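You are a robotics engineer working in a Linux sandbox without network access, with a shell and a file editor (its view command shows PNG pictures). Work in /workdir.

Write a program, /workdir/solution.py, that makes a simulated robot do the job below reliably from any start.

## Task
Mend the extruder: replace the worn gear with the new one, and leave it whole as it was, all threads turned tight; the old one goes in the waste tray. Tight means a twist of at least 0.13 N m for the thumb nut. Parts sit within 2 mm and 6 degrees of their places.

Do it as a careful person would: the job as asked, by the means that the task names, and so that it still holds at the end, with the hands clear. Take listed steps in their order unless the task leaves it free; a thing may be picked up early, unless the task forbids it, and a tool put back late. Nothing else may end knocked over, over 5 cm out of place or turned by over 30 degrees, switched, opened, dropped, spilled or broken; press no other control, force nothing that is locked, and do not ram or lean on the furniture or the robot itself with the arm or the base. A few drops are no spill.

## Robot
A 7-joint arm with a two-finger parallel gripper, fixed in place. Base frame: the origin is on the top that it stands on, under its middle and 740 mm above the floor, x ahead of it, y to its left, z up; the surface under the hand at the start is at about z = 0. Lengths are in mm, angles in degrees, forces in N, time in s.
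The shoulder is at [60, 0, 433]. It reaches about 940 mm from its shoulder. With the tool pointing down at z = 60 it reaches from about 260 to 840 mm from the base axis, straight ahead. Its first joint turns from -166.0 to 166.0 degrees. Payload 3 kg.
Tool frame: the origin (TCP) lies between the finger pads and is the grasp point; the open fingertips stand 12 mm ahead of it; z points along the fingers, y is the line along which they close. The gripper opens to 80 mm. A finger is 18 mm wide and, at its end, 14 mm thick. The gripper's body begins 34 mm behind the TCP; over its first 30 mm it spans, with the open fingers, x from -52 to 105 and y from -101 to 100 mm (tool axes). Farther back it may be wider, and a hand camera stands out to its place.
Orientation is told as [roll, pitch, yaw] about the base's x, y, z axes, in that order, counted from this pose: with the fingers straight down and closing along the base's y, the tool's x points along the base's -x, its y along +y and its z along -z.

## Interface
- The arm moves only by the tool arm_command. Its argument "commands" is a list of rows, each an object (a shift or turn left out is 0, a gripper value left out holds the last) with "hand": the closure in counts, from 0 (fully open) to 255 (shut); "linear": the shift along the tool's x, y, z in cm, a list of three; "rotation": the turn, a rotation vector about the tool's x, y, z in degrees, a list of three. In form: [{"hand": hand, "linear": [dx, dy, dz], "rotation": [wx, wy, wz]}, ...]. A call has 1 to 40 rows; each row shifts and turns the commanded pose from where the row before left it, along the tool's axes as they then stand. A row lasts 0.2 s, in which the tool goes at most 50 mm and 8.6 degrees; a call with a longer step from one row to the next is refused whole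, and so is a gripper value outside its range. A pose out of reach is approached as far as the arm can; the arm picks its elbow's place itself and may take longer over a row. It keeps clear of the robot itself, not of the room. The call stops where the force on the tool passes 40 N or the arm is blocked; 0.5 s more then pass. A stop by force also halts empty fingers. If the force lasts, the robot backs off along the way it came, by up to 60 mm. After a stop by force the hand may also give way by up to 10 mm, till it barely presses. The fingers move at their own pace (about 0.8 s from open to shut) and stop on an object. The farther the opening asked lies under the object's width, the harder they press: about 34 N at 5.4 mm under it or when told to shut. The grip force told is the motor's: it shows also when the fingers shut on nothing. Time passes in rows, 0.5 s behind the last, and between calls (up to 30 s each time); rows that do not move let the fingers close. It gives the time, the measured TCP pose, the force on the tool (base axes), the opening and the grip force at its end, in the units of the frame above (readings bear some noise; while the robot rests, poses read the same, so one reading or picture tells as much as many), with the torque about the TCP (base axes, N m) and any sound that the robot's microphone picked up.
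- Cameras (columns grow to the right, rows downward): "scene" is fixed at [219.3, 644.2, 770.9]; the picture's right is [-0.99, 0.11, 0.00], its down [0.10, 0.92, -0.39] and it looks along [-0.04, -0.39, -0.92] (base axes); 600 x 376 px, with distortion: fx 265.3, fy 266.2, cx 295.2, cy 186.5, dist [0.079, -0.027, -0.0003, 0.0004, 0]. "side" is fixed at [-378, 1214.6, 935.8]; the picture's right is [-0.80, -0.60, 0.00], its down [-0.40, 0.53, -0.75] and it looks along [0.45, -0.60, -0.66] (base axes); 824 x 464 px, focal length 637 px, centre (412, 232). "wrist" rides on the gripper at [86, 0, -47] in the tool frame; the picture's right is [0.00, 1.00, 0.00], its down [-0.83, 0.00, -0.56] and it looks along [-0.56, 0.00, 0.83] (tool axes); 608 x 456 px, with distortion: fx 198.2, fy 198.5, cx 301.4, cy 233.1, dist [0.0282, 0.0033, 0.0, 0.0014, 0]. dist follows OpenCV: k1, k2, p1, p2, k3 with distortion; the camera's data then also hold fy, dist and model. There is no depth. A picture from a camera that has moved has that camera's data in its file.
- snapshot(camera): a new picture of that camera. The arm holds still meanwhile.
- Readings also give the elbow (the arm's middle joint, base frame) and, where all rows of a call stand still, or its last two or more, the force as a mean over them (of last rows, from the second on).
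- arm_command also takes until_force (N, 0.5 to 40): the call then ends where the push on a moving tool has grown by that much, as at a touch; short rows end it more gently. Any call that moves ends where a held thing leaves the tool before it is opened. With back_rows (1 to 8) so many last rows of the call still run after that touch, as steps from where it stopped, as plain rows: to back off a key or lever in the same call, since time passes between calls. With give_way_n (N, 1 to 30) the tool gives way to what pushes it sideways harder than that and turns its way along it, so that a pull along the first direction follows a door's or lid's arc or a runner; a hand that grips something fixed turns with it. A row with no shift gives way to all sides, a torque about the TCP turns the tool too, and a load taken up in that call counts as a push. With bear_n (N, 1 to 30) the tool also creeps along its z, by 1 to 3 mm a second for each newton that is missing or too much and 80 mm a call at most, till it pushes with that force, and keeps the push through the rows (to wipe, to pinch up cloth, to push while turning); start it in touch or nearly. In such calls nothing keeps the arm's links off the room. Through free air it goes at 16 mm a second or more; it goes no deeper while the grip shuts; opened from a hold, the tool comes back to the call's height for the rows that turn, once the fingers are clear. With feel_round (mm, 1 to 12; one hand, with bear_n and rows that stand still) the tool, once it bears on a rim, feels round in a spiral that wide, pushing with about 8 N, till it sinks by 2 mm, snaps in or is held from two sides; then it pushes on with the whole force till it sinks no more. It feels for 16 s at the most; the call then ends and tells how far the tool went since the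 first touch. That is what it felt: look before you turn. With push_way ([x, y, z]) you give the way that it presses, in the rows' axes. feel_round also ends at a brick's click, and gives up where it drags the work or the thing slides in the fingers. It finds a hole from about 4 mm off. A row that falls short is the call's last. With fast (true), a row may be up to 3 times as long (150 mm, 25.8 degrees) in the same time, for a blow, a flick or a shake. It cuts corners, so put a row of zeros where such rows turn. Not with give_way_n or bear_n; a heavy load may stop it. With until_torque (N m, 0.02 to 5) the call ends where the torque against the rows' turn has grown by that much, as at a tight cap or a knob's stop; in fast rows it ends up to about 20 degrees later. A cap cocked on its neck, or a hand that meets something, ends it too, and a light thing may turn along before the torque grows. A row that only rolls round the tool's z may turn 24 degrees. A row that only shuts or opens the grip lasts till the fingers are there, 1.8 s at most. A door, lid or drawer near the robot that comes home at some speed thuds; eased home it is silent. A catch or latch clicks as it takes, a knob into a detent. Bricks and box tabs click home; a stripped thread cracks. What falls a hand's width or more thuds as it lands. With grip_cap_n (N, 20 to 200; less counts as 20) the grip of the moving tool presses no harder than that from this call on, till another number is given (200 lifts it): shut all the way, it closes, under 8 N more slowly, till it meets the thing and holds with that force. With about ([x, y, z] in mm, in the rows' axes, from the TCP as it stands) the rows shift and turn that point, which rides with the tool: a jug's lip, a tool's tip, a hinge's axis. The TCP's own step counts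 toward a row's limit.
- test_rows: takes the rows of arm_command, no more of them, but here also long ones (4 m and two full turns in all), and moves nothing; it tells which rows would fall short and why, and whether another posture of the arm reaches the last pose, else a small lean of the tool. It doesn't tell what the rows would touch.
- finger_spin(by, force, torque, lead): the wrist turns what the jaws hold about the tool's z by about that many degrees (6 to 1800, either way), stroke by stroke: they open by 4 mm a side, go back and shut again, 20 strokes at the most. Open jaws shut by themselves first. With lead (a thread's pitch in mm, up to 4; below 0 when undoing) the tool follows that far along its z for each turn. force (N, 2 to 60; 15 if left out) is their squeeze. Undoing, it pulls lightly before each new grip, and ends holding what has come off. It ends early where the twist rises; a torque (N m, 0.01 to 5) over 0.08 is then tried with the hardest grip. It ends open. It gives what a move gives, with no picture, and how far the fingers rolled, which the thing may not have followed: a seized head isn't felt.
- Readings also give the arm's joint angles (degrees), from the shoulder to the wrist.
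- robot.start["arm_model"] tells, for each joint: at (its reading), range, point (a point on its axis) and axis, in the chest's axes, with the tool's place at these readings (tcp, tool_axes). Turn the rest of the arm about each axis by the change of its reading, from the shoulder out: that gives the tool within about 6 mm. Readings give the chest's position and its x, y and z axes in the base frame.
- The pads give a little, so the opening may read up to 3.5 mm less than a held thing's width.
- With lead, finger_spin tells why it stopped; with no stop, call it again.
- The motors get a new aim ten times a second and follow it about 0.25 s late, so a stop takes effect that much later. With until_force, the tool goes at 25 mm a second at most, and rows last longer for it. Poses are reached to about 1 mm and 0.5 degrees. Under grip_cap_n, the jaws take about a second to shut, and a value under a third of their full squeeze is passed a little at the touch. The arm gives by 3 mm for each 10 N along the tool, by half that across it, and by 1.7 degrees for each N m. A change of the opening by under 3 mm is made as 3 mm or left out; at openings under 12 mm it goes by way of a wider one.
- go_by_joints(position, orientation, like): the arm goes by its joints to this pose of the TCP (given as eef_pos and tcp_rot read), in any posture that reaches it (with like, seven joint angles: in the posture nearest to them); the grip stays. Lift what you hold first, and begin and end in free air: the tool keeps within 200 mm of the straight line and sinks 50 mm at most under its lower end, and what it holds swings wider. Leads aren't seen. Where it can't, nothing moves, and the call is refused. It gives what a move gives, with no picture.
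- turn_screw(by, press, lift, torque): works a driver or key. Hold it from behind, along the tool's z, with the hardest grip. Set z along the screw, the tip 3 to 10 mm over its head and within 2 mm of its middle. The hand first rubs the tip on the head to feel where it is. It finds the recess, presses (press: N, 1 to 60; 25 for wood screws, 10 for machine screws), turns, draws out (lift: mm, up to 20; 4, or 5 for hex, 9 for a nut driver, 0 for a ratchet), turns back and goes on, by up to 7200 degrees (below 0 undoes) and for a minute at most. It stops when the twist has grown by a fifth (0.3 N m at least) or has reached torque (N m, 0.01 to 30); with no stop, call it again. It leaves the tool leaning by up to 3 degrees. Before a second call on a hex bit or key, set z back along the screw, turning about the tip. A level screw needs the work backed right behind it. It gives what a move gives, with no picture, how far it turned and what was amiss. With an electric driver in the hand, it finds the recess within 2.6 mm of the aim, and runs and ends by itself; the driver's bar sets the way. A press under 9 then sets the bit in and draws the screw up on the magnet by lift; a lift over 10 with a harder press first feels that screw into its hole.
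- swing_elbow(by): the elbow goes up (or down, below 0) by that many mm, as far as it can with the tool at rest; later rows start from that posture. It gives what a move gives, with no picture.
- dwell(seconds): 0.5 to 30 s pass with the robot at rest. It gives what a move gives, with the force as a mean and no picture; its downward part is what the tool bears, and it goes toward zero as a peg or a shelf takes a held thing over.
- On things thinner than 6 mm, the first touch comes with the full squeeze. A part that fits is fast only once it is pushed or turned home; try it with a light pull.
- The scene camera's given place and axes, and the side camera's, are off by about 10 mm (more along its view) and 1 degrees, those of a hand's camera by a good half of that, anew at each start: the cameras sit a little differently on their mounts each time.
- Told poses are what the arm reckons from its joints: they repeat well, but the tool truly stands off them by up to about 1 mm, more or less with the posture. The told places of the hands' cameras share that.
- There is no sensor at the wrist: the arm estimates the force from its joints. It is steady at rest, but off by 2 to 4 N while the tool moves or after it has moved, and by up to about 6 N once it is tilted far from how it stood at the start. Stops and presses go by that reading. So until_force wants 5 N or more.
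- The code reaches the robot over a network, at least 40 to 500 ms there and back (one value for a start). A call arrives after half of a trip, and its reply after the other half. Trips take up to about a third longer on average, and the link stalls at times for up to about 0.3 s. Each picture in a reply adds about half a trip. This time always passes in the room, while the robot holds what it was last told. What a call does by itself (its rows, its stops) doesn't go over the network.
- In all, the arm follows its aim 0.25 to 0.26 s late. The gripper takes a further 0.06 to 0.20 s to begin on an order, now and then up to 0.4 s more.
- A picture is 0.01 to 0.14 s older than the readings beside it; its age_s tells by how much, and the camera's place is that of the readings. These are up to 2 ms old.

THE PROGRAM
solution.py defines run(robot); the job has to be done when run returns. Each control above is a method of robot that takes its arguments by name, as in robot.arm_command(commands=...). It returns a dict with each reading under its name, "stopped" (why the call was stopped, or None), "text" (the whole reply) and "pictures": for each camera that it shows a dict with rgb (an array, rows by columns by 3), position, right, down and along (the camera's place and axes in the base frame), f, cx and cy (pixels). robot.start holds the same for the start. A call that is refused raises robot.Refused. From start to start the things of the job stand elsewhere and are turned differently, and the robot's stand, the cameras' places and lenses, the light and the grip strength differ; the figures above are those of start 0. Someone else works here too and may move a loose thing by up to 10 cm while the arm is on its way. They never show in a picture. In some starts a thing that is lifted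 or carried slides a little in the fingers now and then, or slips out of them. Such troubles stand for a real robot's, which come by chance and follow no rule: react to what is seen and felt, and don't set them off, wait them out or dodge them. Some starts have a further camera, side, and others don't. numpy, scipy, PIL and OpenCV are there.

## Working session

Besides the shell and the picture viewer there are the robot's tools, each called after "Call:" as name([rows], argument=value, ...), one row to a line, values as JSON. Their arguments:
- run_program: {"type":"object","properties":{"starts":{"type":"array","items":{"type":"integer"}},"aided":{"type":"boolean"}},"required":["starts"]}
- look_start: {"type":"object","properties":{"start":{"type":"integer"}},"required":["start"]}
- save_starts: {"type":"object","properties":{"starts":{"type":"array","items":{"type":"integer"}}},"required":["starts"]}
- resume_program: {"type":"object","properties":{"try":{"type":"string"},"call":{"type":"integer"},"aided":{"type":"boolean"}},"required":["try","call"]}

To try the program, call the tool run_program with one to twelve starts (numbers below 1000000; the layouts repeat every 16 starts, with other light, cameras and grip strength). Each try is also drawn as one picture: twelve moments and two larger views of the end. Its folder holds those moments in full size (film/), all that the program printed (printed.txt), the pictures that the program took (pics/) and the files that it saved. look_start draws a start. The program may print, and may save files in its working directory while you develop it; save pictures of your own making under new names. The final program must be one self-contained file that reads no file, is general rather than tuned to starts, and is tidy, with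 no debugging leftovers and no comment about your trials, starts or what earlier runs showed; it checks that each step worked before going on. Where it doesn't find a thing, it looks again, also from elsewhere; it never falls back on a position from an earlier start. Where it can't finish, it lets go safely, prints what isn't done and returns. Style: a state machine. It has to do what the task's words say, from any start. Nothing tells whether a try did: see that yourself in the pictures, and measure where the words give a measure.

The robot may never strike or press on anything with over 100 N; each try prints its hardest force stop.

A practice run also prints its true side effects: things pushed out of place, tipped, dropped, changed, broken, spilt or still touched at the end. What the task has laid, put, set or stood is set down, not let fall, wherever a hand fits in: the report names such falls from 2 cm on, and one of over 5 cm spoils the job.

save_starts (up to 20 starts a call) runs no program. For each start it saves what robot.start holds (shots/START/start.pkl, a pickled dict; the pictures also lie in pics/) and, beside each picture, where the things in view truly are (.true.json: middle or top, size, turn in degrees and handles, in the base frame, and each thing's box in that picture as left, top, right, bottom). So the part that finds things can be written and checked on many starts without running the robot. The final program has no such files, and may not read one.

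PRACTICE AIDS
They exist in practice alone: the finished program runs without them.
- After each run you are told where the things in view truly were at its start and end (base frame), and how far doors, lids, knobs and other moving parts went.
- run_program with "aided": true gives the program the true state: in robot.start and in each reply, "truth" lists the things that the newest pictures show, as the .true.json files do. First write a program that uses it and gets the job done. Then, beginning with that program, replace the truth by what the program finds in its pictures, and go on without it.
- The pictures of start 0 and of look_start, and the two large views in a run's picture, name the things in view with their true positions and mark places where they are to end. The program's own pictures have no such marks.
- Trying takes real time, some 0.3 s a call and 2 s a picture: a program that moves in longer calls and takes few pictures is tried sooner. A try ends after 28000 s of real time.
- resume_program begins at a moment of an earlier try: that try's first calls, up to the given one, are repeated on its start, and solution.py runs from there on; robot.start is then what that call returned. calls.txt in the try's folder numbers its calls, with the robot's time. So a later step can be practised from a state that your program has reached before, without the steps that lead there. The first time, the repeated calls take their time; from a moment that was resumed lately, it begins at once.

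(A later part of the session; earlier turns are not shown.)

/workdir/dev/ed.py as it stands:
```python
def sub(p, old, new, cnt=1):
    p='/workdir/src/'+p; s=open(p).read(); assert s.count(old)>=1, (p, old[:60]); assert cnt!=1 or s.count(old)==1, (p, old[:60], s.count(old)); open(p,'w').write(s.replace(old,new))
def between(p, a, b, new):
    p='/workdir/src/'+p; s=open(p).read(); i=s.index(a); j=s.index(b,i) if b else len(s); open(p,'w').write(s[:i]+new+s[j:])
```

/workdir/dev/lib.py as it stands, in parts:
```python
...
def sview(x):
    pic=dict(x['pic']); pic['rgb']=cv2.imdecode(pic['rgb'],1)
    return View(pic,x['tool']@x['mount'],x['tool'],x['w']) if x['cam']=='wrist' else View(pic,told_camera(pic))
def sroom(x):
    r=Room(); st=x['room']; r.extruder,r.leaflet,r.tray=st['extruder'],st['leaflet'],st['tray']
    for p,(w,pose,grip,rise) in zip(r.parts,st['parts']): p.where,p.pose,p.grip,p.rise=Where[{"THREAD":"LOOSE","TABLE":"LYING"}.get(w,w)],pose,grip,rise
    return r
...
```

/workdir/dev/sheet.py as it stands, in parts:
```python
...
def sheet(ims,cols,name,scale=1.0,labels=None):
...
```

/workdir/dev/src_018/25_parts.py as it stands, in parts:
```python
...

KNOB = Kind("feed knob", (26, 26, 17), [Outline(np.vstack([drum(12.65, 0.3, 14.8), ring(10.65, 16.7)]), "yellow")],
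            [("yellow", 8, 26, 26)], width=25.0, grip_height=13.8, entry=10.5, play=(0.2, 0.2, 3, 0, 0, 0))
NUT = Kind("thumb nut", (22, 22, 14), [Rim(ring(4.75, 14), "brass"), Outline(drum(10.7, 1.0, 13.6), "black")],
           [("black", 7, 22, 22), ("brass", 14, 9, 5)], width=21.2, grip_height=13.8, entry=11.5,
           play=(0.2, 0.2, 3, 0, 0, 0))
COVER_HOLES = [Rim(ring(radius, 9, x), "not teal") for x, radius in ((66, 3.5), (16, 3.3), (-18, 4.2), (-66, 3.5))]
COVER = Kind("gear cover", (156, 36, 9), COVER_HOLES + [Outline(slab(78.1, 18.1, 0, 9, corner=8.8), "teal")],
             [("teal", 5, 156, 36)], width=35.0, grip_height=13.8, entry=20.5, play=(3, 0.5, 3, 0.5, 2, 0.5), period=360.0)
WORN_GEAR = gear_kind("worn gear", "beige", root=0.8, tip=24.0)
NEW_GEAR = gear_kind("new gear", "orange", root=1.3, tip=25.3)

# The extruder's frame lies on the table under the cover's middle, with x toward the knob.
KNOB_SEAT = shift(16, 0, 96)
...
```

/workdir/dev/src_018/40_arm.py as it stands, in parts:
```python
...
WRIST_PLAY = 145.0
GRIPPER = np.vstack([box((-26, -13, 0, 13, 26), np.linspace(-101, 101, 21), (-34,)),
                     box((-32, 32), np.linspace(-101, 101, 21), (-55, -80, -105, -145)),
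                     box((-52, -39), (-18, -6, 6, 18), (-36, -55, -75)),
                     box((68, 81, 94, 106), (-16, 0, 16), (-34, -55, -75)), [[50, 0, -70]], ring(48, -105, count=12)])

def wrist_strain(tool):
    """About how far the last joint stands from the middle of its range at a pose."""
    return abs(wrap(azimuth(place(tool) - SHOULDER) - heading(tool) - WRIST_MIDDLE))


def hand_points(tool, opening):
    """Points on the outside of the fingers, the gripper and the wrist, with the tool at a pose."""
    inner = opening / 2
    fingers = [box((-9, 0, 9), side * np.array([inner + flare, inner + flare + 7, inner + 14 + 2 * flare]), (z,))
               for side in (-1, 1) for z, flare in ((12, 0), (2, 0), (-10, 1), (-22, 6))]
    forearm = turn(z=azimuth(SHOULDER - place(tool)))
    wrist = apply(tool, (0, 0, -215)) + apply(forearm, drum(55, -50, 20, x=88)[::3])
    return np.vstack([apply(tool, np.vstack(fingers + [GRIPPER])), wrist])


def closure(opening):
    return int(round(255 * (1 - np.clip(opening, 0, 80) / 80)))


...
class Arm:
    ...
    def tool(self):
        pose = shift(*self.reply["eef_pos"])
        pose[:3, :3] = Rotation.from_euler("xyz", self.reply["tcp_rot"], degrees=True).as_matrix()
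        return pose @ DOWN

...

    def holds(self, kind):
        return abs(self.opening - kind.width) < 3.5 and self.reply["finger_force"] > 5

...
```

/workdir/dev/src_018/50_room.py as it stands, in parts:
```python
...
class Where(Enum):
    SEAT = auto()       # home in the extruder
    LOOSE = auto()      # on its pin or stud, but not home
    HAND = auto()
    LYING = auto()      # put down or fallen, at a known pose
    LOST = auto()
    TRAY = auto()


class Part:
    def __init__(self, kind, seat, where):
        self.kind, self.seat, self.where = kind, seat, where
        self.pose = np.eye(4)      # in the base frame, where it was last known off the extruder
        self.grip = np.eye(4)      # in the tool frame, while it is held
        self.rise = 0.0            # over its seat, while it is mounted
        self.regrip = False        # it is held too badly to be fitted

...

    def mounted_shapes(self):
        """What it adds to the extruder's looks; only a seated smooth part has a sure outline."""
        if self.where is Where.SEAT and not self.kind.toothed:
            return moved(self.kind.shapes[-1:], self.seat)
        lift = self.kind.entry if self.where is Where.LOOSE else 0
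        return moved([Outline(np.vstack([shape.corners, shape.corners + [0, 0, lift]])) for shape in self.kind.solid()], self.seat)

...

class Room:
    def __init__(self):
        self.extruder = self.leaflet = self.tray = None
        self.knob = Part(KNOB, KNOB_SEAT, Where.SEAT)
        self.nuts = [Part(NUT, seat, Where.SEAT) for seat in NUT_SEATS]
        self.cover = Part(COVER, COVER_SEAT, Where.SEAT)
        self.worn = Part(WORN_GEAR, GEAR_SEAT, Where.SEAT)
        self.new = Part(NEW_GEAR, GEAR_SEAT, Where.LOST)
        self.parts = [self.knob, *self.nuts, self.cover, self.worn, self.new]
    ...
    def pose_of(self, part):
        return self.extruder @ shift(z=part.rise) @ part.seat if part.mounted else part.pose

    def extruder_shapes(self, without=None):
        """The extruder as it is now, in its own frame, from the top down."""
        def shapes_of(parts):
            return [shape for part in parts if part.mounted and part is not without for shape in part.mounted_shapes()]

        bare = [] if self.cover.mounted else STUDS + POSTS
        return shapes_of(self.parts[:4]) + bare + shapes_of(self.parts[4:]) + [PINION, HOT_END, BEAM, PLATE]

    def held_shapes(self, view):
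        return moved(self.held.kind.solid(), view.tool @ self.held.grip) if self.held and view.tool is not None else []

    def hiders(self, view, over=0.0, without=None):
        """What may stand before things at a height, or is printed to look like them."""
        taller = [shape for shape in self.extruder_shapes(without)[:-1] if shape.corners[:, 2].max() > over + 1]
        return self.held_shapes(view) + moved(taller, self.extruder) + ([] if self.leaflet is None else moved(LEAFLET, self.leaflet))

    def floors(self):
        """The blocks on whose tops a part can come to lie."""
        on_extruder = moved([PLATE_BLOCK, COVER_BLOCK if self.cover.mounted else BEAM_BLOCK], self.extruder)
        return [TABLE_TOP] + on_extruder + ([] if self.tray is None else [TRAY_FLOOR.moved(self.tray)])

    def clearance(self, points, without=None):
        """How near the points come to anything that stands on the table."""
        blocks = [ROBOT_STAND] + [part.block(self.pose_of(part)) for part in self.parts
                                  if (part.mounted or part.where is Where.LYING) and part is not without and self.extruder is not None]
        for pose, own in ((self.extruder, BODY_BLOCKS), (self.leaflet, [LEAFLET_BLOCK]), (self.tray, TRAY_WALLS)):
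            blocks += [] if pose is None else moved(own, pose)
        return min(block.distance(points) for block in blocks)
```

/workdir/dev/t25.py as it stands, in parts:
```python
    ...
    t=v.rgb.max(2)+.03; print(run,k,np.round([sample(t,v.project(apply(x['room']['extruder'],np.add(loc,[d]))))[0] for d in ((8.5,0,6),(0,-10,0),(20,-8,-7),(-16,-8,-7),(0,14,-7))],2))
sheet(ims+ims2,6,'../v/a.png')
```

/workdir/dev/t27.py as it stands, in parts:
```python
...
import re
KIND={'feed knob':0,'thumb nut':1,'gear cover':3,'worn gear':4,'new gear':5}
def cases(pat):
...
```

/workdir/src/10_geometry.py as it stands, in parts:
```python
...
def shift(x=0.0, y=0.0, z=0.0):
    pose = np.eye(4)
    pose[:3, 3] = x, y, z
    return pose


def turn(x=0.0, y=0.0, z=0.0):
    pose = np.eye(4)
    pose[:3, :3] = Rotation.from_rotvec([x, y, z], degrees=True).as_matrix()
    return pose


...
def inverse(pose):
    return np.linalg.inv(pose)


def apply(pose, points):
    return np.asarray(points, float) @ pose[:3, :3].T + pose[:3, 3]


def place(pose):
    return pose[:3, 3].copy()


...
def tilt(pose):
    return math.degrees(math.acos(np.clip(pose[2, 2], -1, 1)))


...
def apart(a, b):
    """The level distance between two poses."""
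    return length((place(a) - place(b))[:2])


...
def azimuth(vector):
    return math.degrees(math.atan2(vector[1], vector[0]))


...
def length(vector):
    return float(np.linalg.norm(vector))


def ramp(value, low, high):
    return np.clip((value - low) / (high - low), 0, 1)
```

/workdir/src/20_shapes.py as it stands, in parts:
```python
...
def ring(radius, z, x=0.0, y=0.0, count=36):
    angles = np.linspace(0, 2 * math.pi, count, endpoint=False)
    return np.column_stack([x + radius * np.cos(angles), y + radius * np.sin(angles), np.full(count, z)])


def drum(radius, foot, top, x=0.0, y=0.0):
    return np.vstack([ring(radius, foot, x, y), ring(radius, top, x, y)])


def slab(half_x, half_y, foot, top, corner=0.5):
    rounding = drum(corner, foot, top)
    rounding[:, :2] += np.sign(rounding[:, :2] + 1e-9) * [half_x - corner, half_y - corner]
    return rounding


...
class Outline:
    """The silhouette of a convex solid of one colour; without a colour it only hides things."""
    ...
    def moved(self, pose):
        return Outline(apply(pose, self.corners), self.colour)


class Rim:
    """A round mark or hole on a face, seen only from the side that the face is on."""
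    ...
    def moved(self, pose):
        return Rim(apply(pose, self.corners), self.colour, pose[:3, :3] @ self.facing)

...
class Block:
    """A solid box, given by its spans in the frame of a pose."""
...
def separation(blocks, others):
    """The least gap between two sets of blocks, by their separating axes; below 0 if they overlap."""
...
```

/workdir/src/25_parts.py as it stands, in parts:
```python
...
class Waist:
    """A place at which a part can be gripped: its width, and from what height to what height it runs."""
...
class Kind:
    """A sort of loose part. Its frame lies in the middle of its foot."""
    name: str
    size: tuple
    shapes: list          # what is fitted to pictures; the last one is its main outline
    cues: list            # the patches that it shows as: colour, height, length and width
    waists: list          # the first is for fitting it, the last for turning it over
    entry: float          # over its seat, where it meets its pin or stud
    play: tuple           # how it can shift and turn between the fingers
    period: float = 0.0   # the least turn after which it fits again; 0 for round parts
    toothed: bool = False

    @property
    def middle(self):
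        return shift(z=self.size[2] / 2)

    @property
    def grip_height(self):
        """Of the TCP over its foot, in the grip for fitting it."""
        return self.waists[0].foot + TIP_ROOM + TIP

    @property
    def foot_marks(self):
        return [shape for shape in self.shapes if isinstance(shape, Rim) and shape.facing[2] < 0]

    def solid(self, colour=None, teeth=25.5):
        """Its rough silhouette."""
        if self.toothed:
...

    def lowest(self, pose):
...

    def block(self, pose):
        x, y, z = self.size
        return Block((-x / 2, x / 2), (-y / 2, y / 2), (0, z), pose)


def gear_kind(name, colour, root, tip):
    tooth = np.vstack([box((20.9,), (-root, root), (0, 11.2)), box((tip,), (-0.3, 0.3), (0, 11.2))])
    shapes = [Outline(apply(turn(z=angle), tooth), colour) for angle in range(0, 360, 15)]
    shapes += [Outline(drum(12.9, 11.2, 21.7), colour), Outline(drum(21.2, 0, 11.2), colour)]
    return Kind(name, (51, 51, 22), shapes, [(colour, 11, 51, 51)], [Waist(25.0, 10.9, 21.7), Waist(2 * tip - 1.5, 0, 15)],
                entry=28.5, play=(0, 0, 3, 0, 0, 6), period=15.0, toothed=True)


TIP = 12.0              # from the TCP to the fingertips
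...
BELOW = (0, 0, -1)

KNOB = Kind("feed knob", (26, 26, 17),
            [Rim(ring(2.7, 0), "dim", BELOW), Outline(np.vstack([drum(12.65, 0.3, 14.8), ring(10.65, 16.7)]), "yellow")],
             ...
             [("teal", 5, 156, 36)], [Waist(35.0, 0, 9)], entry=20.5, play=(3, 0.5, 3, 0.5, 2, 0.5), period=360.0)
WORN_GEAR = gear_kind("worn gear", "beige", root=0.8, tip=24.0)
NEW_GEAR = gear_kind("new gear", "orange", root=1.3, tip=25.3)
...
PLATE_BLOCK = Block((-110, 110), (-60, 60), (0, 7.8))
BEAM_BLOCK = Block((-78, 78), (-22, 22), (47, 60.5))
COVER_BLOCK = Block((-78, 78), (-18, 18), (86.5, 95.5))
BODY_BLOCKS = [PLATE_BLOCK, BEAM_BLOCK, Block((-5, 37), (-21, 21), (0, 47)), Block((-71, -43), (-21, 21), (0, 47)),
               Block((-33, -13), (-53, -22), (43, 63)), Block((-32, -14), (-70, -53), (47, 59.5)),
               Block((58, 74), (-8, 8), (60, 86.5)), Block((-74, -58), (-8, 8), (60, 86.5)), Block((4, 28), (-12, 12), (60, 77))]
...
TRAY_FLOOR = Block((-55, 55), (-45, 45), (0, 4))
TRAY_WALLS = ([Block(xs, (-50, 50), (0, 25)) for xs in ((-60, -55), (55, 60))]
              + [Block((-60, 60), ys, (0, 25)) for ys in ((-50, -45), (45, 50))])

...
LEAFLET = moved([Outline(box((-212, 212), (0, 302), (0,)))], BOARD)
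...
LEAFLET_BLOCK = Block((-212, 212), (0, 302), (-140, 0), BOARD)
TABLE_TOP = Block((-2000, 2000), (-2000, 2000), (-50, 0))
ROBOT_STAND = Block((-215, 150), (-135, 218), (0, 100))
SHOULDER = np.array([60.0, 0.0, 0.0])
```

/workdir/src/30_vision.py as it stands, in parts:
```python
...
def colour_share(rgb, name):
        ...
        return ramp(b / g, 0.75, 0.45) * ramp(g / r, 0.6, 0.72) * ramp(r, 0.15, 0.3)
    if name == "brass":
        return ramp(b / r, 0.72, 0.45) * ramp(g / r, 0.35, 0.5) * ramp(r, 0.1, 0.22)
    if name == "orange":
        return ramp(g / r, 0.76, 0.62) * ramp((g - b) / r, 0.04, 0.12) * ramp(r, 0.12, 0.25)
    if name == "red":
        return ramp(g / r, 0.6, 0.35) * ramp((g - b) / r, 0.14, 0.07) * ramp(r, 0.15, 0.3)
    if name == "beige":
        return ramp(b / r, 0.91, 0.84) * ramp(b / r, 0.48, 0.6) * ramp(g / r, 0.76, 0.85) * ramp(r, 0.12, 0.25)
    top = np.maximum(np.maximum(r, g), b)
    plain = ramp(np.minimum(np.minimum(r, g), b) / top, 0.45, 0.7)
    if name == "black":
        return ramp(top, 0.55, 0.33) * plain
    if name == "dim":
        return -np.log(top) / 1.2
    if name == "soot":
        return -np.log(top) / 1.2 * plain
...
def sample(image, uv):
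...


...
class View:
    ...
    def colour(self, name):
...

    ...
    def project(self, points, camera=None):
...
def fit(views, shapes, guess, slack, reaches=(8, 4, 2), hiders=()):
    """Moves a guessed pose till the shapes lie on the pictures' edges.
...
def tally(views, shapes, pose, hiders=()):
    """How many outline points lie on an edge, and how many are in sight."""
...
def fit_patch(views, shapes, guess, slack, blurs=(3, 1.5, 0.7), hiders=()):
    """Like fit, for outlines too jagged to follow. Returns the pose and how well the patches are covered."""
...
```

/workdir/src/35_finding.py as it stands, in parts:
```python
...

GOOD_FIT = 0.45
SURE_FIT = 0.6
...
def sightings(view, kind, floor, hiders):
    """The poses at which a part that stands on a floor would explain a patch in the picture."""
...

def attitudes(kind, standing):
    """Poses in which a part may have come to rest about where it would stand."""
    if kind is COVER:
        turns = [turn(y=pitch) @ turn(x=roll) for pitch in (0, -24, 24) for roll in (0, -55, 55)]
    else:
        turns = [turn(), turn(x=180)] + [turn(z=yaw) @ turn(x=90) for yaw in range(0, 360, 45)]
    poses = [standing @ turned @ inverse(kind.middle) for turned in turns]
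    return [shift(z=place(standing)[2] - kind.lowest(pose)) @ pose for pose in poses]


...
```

```bash
cd /workdir/dev; python3 - <<'E'
from ed import *
p='25_parts.py'
sub(p,'''    @property
    def foot_marks(self):
        return [shape for shape in self.shapes if isinstance(shape, Rim) and shape.facing[2] < 0]

''','')
sub(p,'''    period: float = 0.0   #''','''    double: np.ndarray    # the turn after which its outline looks much the same
    tells: list           # the marks by which that turn shows
    period: float = 0.0   #''')
sub(p,'''                entry=28.5, play=(0, 0, 3, 0, 0, 6), period=15.0, toothed=True)''','''                entry=28.5, play=(0, 0, 3, 0, 0, 6), double=turned_over(11.2), tells=[Rim(ring(4.0, 0), "dim", BELOW)],
                period=15.0, toothed=True)''')
sub(p,'''def gear_kind(''','''def turned_over(height):
    return shift(z=height) @ turn(x=180)


def gear_kind(''')
between(p,'KNOB = Kind','WORN_GEAR =','''KNOB = Kind("feed knob", (26, 26, 17), [Outline(np.vstack([drum(12.65, 0.3, 14.8), ring(10.65, 16.7)]), "yellow")],
            [("yellow", 8, 26, 26)], [Waist(25.0, 0, 14.8)], entry=10.5, play=(0.2, 0.2, 3, 0, 0, 0),
            double=turned_over(16.5), tells=[Rim(ring(2.7, 0), "dim", BELOW)])
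NUT_COLLAR = Rim(ring(6.8, 0), "brass", BELOW)
NUT = Kind("thumb nut", (22, 22, 14), [Rim(ring(4.75, 14), "brass"), NUT_COLLAR, Outline(drum(10.7, 1.0, 13.6), "soot")],
           [("black", 7, 22, 22), ("brass", 12, 11, 5)], [Waist(21.2, 0, 13.6)], entry=11.5, play=(0.2, 0.2, 3, 0, 0, 0),
           double=turned_over(14.6), tells=[NUT_COLLAR])
COVER_HOLES = [Rim(ring(radius, 9, x), "not teal") for x, radius in ((66, 3.5), (16, 3.3), (-18, 4.2), (-66, 3.5))]
COVER = Kind("gear cover", (156, 36, 9), COVER_HOLES + [Outline(slab(78.1, 18.1, 0, 9, corner=8.8), "teal")],
             [("teal", 5, 156, 36)], [Waist(35.0, 0, 9)], entry=20.5, play=(3, 0.5, 3, 0.5, 2, 0.5),
             double=turn(z=180), tells=COVER_HOLES, period=360.0)
''')
p='35_finding.py'
between(p,'def attitudes(',None,'''def attitudes(kind):
    """The ways in which a part can come to rest, as poses over the place where it would stand."""
    if kind is COVER:
        turns = [turn(), turn(x=90)] + [turn(y=pitch) @ turn(x=roll) for pitch, roll in ((-24, 0), (24, 0), (0, -45), (0, 45))]
    else:
        turns = [turn(), turn(x=180)] + [turn(z=yaw) @ turn(x=90) for yaw in range(0, 360, 45)]
    poses = [turned @ inverse(kind.middle) for turned in turns]
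    return [shift(z=-kind.lowest(pose)) @ pose for pose in poses]


def fit_fallen(views, kind, standing, hiders):
    """The poses and scores of a part about a place, in each attitude: flat on that floor, and leaning on something."""
    for attitude, flat in itertools.product(attitudes(kind), (True, False)):
        slack = (8, 8, 0, 0, 0, 15) if flat else (8, 8, 8, 20, 20, 15)
        if kind.toothed:
            shapes = moved(kind.solid(kind.shapes[-1].colour, teeth=kind.waists[-1].width / 2 - 1), attitude)
            pose, cover = fit_patch(views, shapes, standing, slack, (4, 1.5), hiders)
            score = float(ramp(cover, 0.5, 0.95))
        else:
            reaches = (12, 6, 3, 2) if kind is COVER else (7, 4, 2)
            pose, score = fit(views, moved(kind.shapes, attitude), standing, slack, reaches, hiders)
        yield pose @ attitude, score if flat else score - 0.08


def right_way_round(views, kind, pose, hiders):
    """Of a pose and its double, the one at which the pictures bear out the part's marks."""
    def support(pose):
        hits, total = tally(views, kind.tells, fit(views, kind.tells, pose, (1.5, 1.5, 0, 0, 0, 0), (4, 2), hiders)[0], hiders)
        return hits - 0.45 * total

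    return max((pose, pose @ kind.double), key=support)
''')
E
cat > t28.py <<'E'
from t27 import *
def find_fallen(room,part,views,near=None):
    kind=part.kind; found=[]
    for floor in room.floors():
        hid=room.hiders(views[0],floor.top); seeds=[]
        for v in views:
            for s in sightings(v,kind,floor,hid):
                if (near is None or apart(s,near)<20+kind.size[0]/2) and all(apart(s,o)>8 for o in seeds): seeds.append(s)
        for s in seeds: found+=[(p,sc,hid) for p,sc in fit_fallen(views,kind,s,hid)]
    return sorted(found,key=lambda r:-r[1])
for run,n0,name,loc,tl,far,xs in cases('019*'):
    room=sroom(far); part=room.parts[KIND[name]]; kind=part.kind; c=apply(room.extruder,loc)
    t0=time.time(); res=find_fallen(room,part,[sview(far)]); 
    good=[r for r in res if length(place(r[0]@kind.middle)-c)<25]; bad=[r for r in res if length((place(r[0]@kind.middle)-c)[:2])>=25]
    msg=f'{run[9:]} {n0} {name.split()[-1]} {loc} {tl} | far good {good[0][1] if good else 0:.2f} bad {bad[0][1] if bad else 0:.2f} {apply(inverse(room.extruder),place(bad[0][0])).round() if bad else ""} {time.time()-t0:.0f}s'
    if xs:
        t0=time.time(); views=[sview(x) for x in xs]; res=find_fallen(room,part,views,shift(*c))
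        if res:
            p=right_way_round(views,kind,res[0][0],res[0][2])
            msg+=f' | err {(place(p@kind.middle)-c).round(1)} tilt {tilt(res[0][0]):.0f}>{tilt(p):.0f} {res[0][1]:.2f} {time.time()-t0:.0f}s'
    print(msg)
E
python3 t28.py | sed 's/  */ /g'
```

```text
0 26 knob [ 6 -113 9] 0 | far good 1.00 bad 0.00 0s
0 41 knob [ 14 -94 9] 0 | far good 1.00 bad 0.00 0s
0 56 knob [ 7 -96 13] 90 | far good 1.00 bad 0.00 1s | err [-2. 1.1 -0.1] tilt 90>90 0.91 1s
0 90 nut [ 41 -75 7] 0 | far good 0.86 bad 0.34 [258. -40. -8.] 2s
0 113 nut [-39 -83 7] 0 | far good 1.00 bad 0.89 [ 41. -73. -1.] 3s
0 128 cover [ 17 -126 5] 0 | far good 0.86 bad 0.74 [ -5. -10. 64.] 2s
0 146 gear [-76 -88 11] 180 | far good 0.90 bad 0.00 0s | err [ 0.4 -1.3 -0.2] tilt 180>180 0.90 1s
0 172 gear [ 38 -99 23] 8 | far good 0.39 bad 0.00 [-56. -81. 0.] 1s | err [ 3. 1.1 -1.4] tilt 180>0 0.47 3s
1 26 knob [ 7 -113 9] 0 | far good 1.00 bad 0.00 1s
1 41 knob [530 35 13] 90 | far good 0.00 bad 0.00 0s
1 72 nut [ 40 -79 7] 0 | far good 0.90 bad 0.38 [-295. -7. 11.] 4s
1 102 nut [-42 -33 15] 180 | far good 0.75 bad 0.92 [ 40. -78. -1.] 3s | err [ 2.8 -1.6 -8.3] tilt 180>180 0.81 5s
1 122 cover [ 0 -118 5] 0 | far good 0.91 bad 0.73 [ -6. -10. 63.] 2s
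1 138 gear [-63 -72 16] 165 | far good 0.59 bad 0.00 1s | err [ 0.3 -0.9 1.4] tilt 156>156 0.83 2s
1 162 gear [ -91 -165 11] 0 | far good 0.26 bad 0.00 [141. 53. -0.] 1s
1 177 gear [-71 -47 30] 170 | far good 0.76 bad 0.00 [140. 51. -0.] 1s | err [ 2.7 -1.3 -2.5] tilt 7>173 0.70 6s
2 27 knob [ 14 -147 9] 0 | far good 1.00 bad 0.00 0s
2 42 knob [ 11 -61 17] 0 | far good 1.00 bad 0.00 1s | err [ 0.7 -0.5 -0.5] tilt 180>0 0.96 4s
2 75 nut [ 25 -126 7] 0 | far good 0.87 bad 0.39 [-291. -9. 15.] 4s
2 90 nut [ 52 -43 15] 0 | far good 0.80 bad 0.39 [-295. -9. 11.] 7s | err [ 1.1 0.5 -1.2] tilt 0>0 0.82 3s
2 119 nut [-37 -77 7] 0 | far good 0.92 bad 0.84 [ 52. -42. 6.] 7s
2 134 cover [ -26 -135 5] 0 | far good 0.89 bad 0.75 [ -6. -10. 62.] 2s
2 150 gear [ 74 -71 15] 155 | far good 0.92 bad 0.00 0s | err [ 1.6 -1.3 0.8] tilt 150>150 0.83 2s
2 174 gear [ 2 -74 12] 173 | far good 0.70 bad 0.00 [103. -67. 0.] 1s | err [ 1.2 -0.4 -1.2] tilt 180>180 0.59 3s
4 26 knob [ 13 -56 17] 0 | far good 1.00 bad 0.00 1s | err [ 0.9 2. -1. ] tilt 0>0 0.94 2s
4 59 nut [ 66 -1 108] 0 | far good 0.96 bad 0.55 [124. 104. -1.] 4s | err [ 0.8 -0.5 1.1] tilt 5>5 0.86 5s
4 83 nut [ 35 -42 16] 0 | far good 0.80 bad 0.60 [-58. 1. 109.] 6s | err [ 0.7 -7.5 -1.6] tilt 0>180 0.62 8s
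4 112 nut [-40 -87 8] 0 | far good 0.87 bad 0.78 [ 34. -40. 7.] 4s
4 322 cover [ 74 -41 20] 11 | far good 0.75 bad 0.33 [ 23. -29. 89.] 2s | err [0.7 1.3 0.2] tilt 11>11 0.73 24s
4 347 gear [-18 0 96] 0 | far good 0.83 bad 0.47 [-21. 38. 66.] 1s | err [-0.8 -0.1 -9.5] tilt 169>169 0.68 3s
```

```bash
cd /workdir/dev; cat > t29.py <<'E'
from t27 import *
ims=[];ims2=[]
for run,n0,name,loc,tl,far,xs in cases('019*'):
    if name!='worn gear': continue
    for x in [far]+xs[:1]:
        v=sview(x); c=np.round(v.project(apply(x['room']['extruder'],loc))).astype(int); h=45
        cut=lambda im: cv2.resize(cv2.copyMakeBorder(im,h,h,h,h,0)[c[1]:c[1]+2*h,c[0]:c[0]+2*h],(160,160),interpolation=cv2.INTER_CUBIC)
        ims.append(cut(np.clip(v.rgb[...,::-1]*200,0,255).astype(np.uint8)))
        ims2.append(cut((np.dstack([v.colour('beige')]*3)*255).astype(np.uint8)))
        print(run,n0,sample(v.rgb,v.project(apply(x['room']['extruder'],loc+ring(8,10,count=4)))).mean(0))
sheet(ims+ims2,len(ims),'../v/a.png')
E
python3 t29.py
```

```text
019_start0 172 [1.08 1.05 0.94]
019_start0 172 [0.97 0.94 0.81]
019_start1 162 [1.15 1.13 1.03]
019_start1 177 [0.94 0.89 0.73]
019_start1 177 [0.83 0.79 0.63]
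019_start2 174 [0.94 0.91 0.75]
019_start2 174 [0.88 0.85 0.7 ]
```

View /workdir/v/a.png

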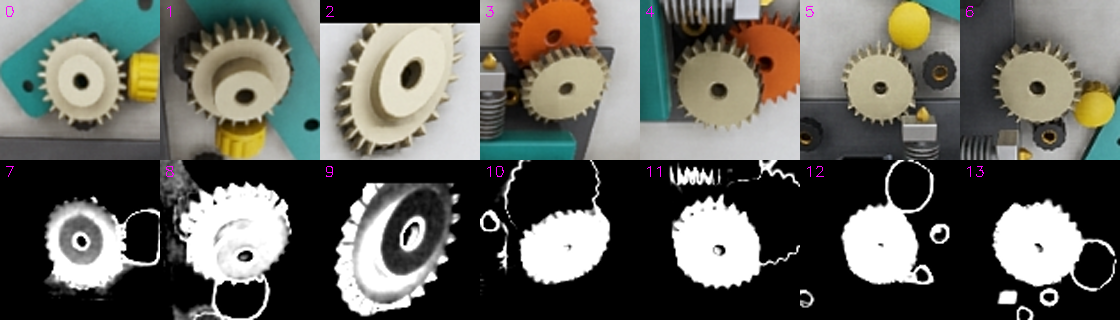

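```bash
cd /workdir/dev; python3 - <<'E'
from ed import *
sub('30_vision.py','''        return ramp(b / r, 0.91, 0.84) * ramp(b / r, 0.48, 0.6)''','''        glare = 0.06 * ramp(r, 0.95, 1.15)
        return ramp(b / r - glare, 0.91, 0.84) * ramp(b / r, 0.48, 0.6)''')
sub('25_parts.py','''    def block(self, pose):
        x, y, z = self.size
        return Block((-x / 2, x / 2), (-y / 2, y / 2), (0, z), pose)
''','''    def block(self, pose):
        x, y, z = self.size
        return Block((-x / 2, x / 2), (-y / 2, y / 2), (0, z), pose)

    def core(self, pose):
        """A block that lies well within it."""
        x, y = (np.array(self.size[:2]) - self.size[1]) / 2 + 0.33 * self.waists[0].width
        return Block((-x, x), (-y, y), (2.5, self.size[2] - 2.5), pose)
''')
p='40_arm.py'
between(p,'GRIPPER =','def wrist_strain','''GRIPPER = [Block((-26, 26), (-101, 101), (-55, -34)), Block((-32, 32), (-101, 101), (-145, -50)),
           Block((-52, -26), (-18, 18), (-145, -36)), Block((-48, 48), (-48, 48), (-260, -100)),
           Block((26, 68), (-16, 16), (-145, -60)), Block((68, 106), (-16, 16), (-145, -34))]
MOST_LEAN = 64.0


''')
between(p,'def hand_points','def closure','''def body_blocks(tool):
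    """The gripper without its fingers, the camera and the wrist, with the tool at a pose."""
    toward_shoulder = tool[:3, :3].T @ ((SHOULDER - place(tool)) * [1, 1, 0])
    wrist = Block((30, 146), (-130, 130), (-265, -150), turn(z=azimuth(toward_shoulder)))
    return moved(GRIPPER + [wrist], tool)


def finger_blocks(tool, opening):
    return [Block((-10.5, 10.5), (side * opening / 2, side * (opening / 2 + thick)), zs, tool)
            for side in (-1, 1) for thick, zs in ((16, (-10, TIP)), (28, (-34, -10)))]


def hand_blocks(tool, opening=80.0):
    return body_blocks(tool) + finger_blocks(tool, opening)


def tip_depth(up):
    """How far the fingertips stand out from the TCP, against a direction given in the tool's axes."""
    return TIP * abs(up[2]) + 9 * abs(up[0])


''')
sub(p,'''    def holds(self, kind):
        return abs(self.opening - kind.width) < 3.5''','''    def holds(self, part):
        return abs(self.opening - part.waist.width) < 3.5''')
p='50_room.py'
between(p,'    LYING = auto()','    LOST = auto()','''    PARKED = auto()     # standing on the free table
    FALLEN = auto()     # anywhere else, at a known pose
''')
sub(p,'''        self.rise = 0.0  ''','''        self.waist = kind.waists[0]
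        self.rise = 0.0  ''')
between(p,'    def block(self, pose):','class Room:','''
''')
sub(p,'''    def mounted_shapes(self):''','''    @property
    def lying(self):
        return self.where in (Where.PARKED, Where.FALLEN)

    def mounted_shapes(self):''')
between(p,'    def hiders(self',None,'''    def hiders(self, view, over=0.0, without=None):
        """What may stand before things at a height, or is printed to look like them."""
        shapes = moved(self.extruder_shapes(without)[:-1], self.extruder)
        shapes += [shape for part in self.parts if part.lying and part is not without for shape in moved(part.kind.solid(), part.pose)]
        taller = [shape for shape in shapes if shape.corners[:, 2].max() > over + 1]
        return self.held_shapes(view) + taller + ([] if self.leaflet is None else moved(LEAFLET, self.leaflet))

    def floors(self):
        """The blocks on whose tops a part can come to lie."""
        on_extruder = moved([PLATE_BLOCK, COVER_BLOCK if self.cover.mounted else BEAM_BLOCK], self.extruder)
        return [TABLE_TOP] + on_extruder + ([] if self.tray is None else [TRAY_FLOOR.moved(self.tray)])

    def obstacles(self, without=None):
        """All that stands on the table."""
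        blocks = [ROBOT_STAND] + [part.kind.block(self.pose_of(part)) for part in self.parts
                                  if (part.mounted or part.lying) and part is not without and self.extruder is not None]
        for pose, own in ((self.extruder, BODY_BLOCKS), (self.leaflet, [LEAFLET_BLOCK]), (self.tray, TRAY_BLOCKS)):
            blocks += [] if pose is None else moved(own, pose)
        return blocks

    def clearance(self, blocks, without=None):
        return separation(blocks, self.obstacles(without) + [TABLE_TOP])

    def find_fallen(self, part, views, wanted):
        """The pose and score of what looks most like a part, at places for which wanted(pose) holds."""
        kind, found = part.kind, []
        for floor in self.floors():
            hiders, places = self.hiders(views[0], floor.top, without=part), []
            for standing in itertools.chain(*(sightings(view, kind, floor, hiders) for view in views)):
                if wanted(standing) and all(apart(standing, other) > 10 for other in places):
                    places.append(standing)
                    found += [((pose, hiders), score) for pose, score in fit_fallen(views, kind, standing, hiders) if score > FAINT_FIT]
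        for (pose, hiders), score in sorted(found, key=lambda result: -result[1]):
            pose = right_way_round(views, kind, pose, hiders)
            if self.clearance([kind.core(pose)], without=part) > 0:
                return pose, score
        return np.eye(4), 0.0
''')
sub('25_parts.py','''TRAY_WALLS = ([Block(xs, (-50, 50), (0, 25)) for xs in ((-60, -55), (55, 60))]
              + [Block((-60, 60), ys, (0, 25)) for ys in ((-50, -45), (45, 50))])''','''TRAY_BLOCKS = ([TRAY_FLOOR] + [Block(xs, (-50, 50), (0, 25)) for xs in ((-60, -55), (55, 60))]
               + [Block((-60, 60), ys, (0, 25)) for ys in ((-50, -45), (45, 50))])''')
sub('35_finding.py','GOOD_FIT = 0.45','FAINT_FIT = 0.35\nGOOD_FIT = 0.45')
E
sed -i 's/{"THREAD":"LOOSE","TABLE":"LYING"}/{"THREAD":"LOOSE","TABLE":"PARKED","LYING":"FALLEN"}/' lib.py
cat > t28.py <<'E'
from t27 import *
for run,n0,name,loc,tl,far,xs in cases(sys.argv[1]):
    room=sroom(far); k=KIND[name]
    if k==1 and room.parts[1].where is not Where.LOST: k=2
    part=room.parts[k]; kind=part.kind; c=apply(room.extruder,loc)
    t0=time.time(); p,s=room.find_fallen(part,[sview(far)],lambda q:True); t1=time.time()-t0
    b,sb=room.find_fallen(part,[sview(far)],lambda q:apart(q,shift(*c))>25+kind.size[0]/2)
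    msg=f'{run[9:]} {n0} {name.split()[-1]} {loc} {tl} | far {s:.2f} e{apart(p@kind.middle,shift(*c)):.0f} bad {sb:.2f} {apply(inverse(room.extruder),place(b)).round() if sb else ""} {t1:.0f}s'
    if xs:
        t0=time.time(); views=[sview(x) for x in xs]; p,s=room.find_fallen(part,views,lambda q:apart(q,shift(*c))<20+kind.size[0]/2)
        msg+=f' | err {(place(p@kind.middle)-c).round(1)} tilt {tilt(p):.0f} {s:.2f} {time.time()-t0:.0f}s'
    print(msg)
E
python3 t28.py '019*' | sed 's/  */ /g'
```

```text
0 26 knob [ 6 -113 9] 0 | far 1.00 e1 bad 0.00 1s
0 41 knob [ 14 -94 9] 0 | far 1.00 e0 bad 0.00 1s
0 56 knob [ 7 -96 13] 90 | far 1.00 e1 bad 0.00 1s | err [-2. 1.1 -0.1] tilt 90 0.91 1s
0 90 nut [ 41 -75 7] 0 | far 0.86 e1 bad 0.00 2s
0 113 nut [-39 -83 7] 0 | far 1.00 e2 bad 0.00 2s
0 128 cover [ 17 -126 5] 0 | far 0.85 e0 bad 0.00 2s
0 146 gear [-76 -88 11] 180 | far 0.92 e2 bad 0.00 0s | err [ 0.4 -1.1 -0.2] tilt 180 0.93 1s
0 172 gear [ 38 -99 23] 8 | far 0.61 e14 bad 0.00 1s | err [-134.5 -486.6 -11.9] tilt 0 0.00 2s
1 26 knob [ 7 -113 9] 0 | far 1.00 e1 bad 0.00 1s
1 41 knob [530 35 13] 90 | far 0.00 e278 bad 0.00 0s | err [-153.8 231. -4.3] tilt 0 0.00 0s
1 72 nut [ 40 -79 7] 0 | far 0.90 e2 bad 0.00 5s
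1 102 nut [-42 -33 15] 180 | far 0.92 e93 bad 0.92 [ 40. -78. -1.] 5s | err [ 0.4 0.6 -0.6] tilt 180 0.77 6s
1 122 cover [ 0 -118 5] 0 | far 0.91 e0 bad 0.00 2s
1 138 gear [-63 -72 16] 165 | far 0.66 e2 bad 0.00 1s | err [-1.5 0.8 2.5] tilt 180 0.85 3s
1 162 gear [ -91 -165 11] 0 | far 0.94 e6 bad 0.00 1s
1 177 gear [-71 -47 30] 170 | far 0.87 e20 bad 0.00 2s | err [ 2.7 0.7 -1.5] tilt 171 0.78 7s
2 27 knob [ 14 -147 9] 0 | far 1.00 e1 bad 0.00 1s
2 42 knob [ 11 -61 17] 0 | far 1.00 e2 bad 0.00 1s | err [ 0.7 -0.5 -0.5] tilt 0 0.96 5s
2 75 nut [ 25 -126 7] 0 | far 0.87 e1 bad 0.00 5s
2 90 nut [ 52 -43 15] 0 | far 0.75 e2 bad 0.00 8s | err [ 1.1 0.5 -1.2] tilt 0 0.82 4s
2 119 nut [-37 -77 7] 0 | far 0.92 e1 bad 0.00 8s
2 134 cover [ -26 -135 5] 0 | far 0.89 e1 bad 0.00 2s
2 150 gear [ 74 -71 15] 155 | far 0.93 e1 bad 0.00 1s | err [ 1.4 -1.5 0.6] tilt 149 0.85 3s
2 174 gear [ 2 -74 12] 173 | far 0.69 e6 bad 0.00 1s | err [-10.4 -1.2 17. ] tilt 60 0.47 1s
4 26 knob [ 13 -56 17] 0 | far 1.00 e2 bad 0.00 1s | err [ 0.9 2. -1. ] tilt 0 0.94 2s
4 59 nut [ 66 -1 108] 0 | far 0.55 e120 bad 0.55 [124. 104. 14.] 3s | err [-282.9 -459.3 -100.8] tilt 0 0.00 3s
4 83 nut [ 35 -42 16] 0 | far 0.72 e9 bad 0.00 8s | err [ 0.7 -7.5 -1.6] tilt 180 0.62 8s
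4 112 nut [-40 -87 8] 0 | far 0.87 e1 bad 0.00 2s
4 322 cover [ 74 -41 20] 11 | far 0.43 e1 bad 0.00 3s | err [0.7 1.2 0.2] tilt 12 0.71 23s
4 347 gear [-18 0 96] 0 | far 0.37 e77 bad 0.37 [-27. 65. 26.] 1s | err [-282.9 -534.1 -84.8] tilt 0 0.00 4s
```

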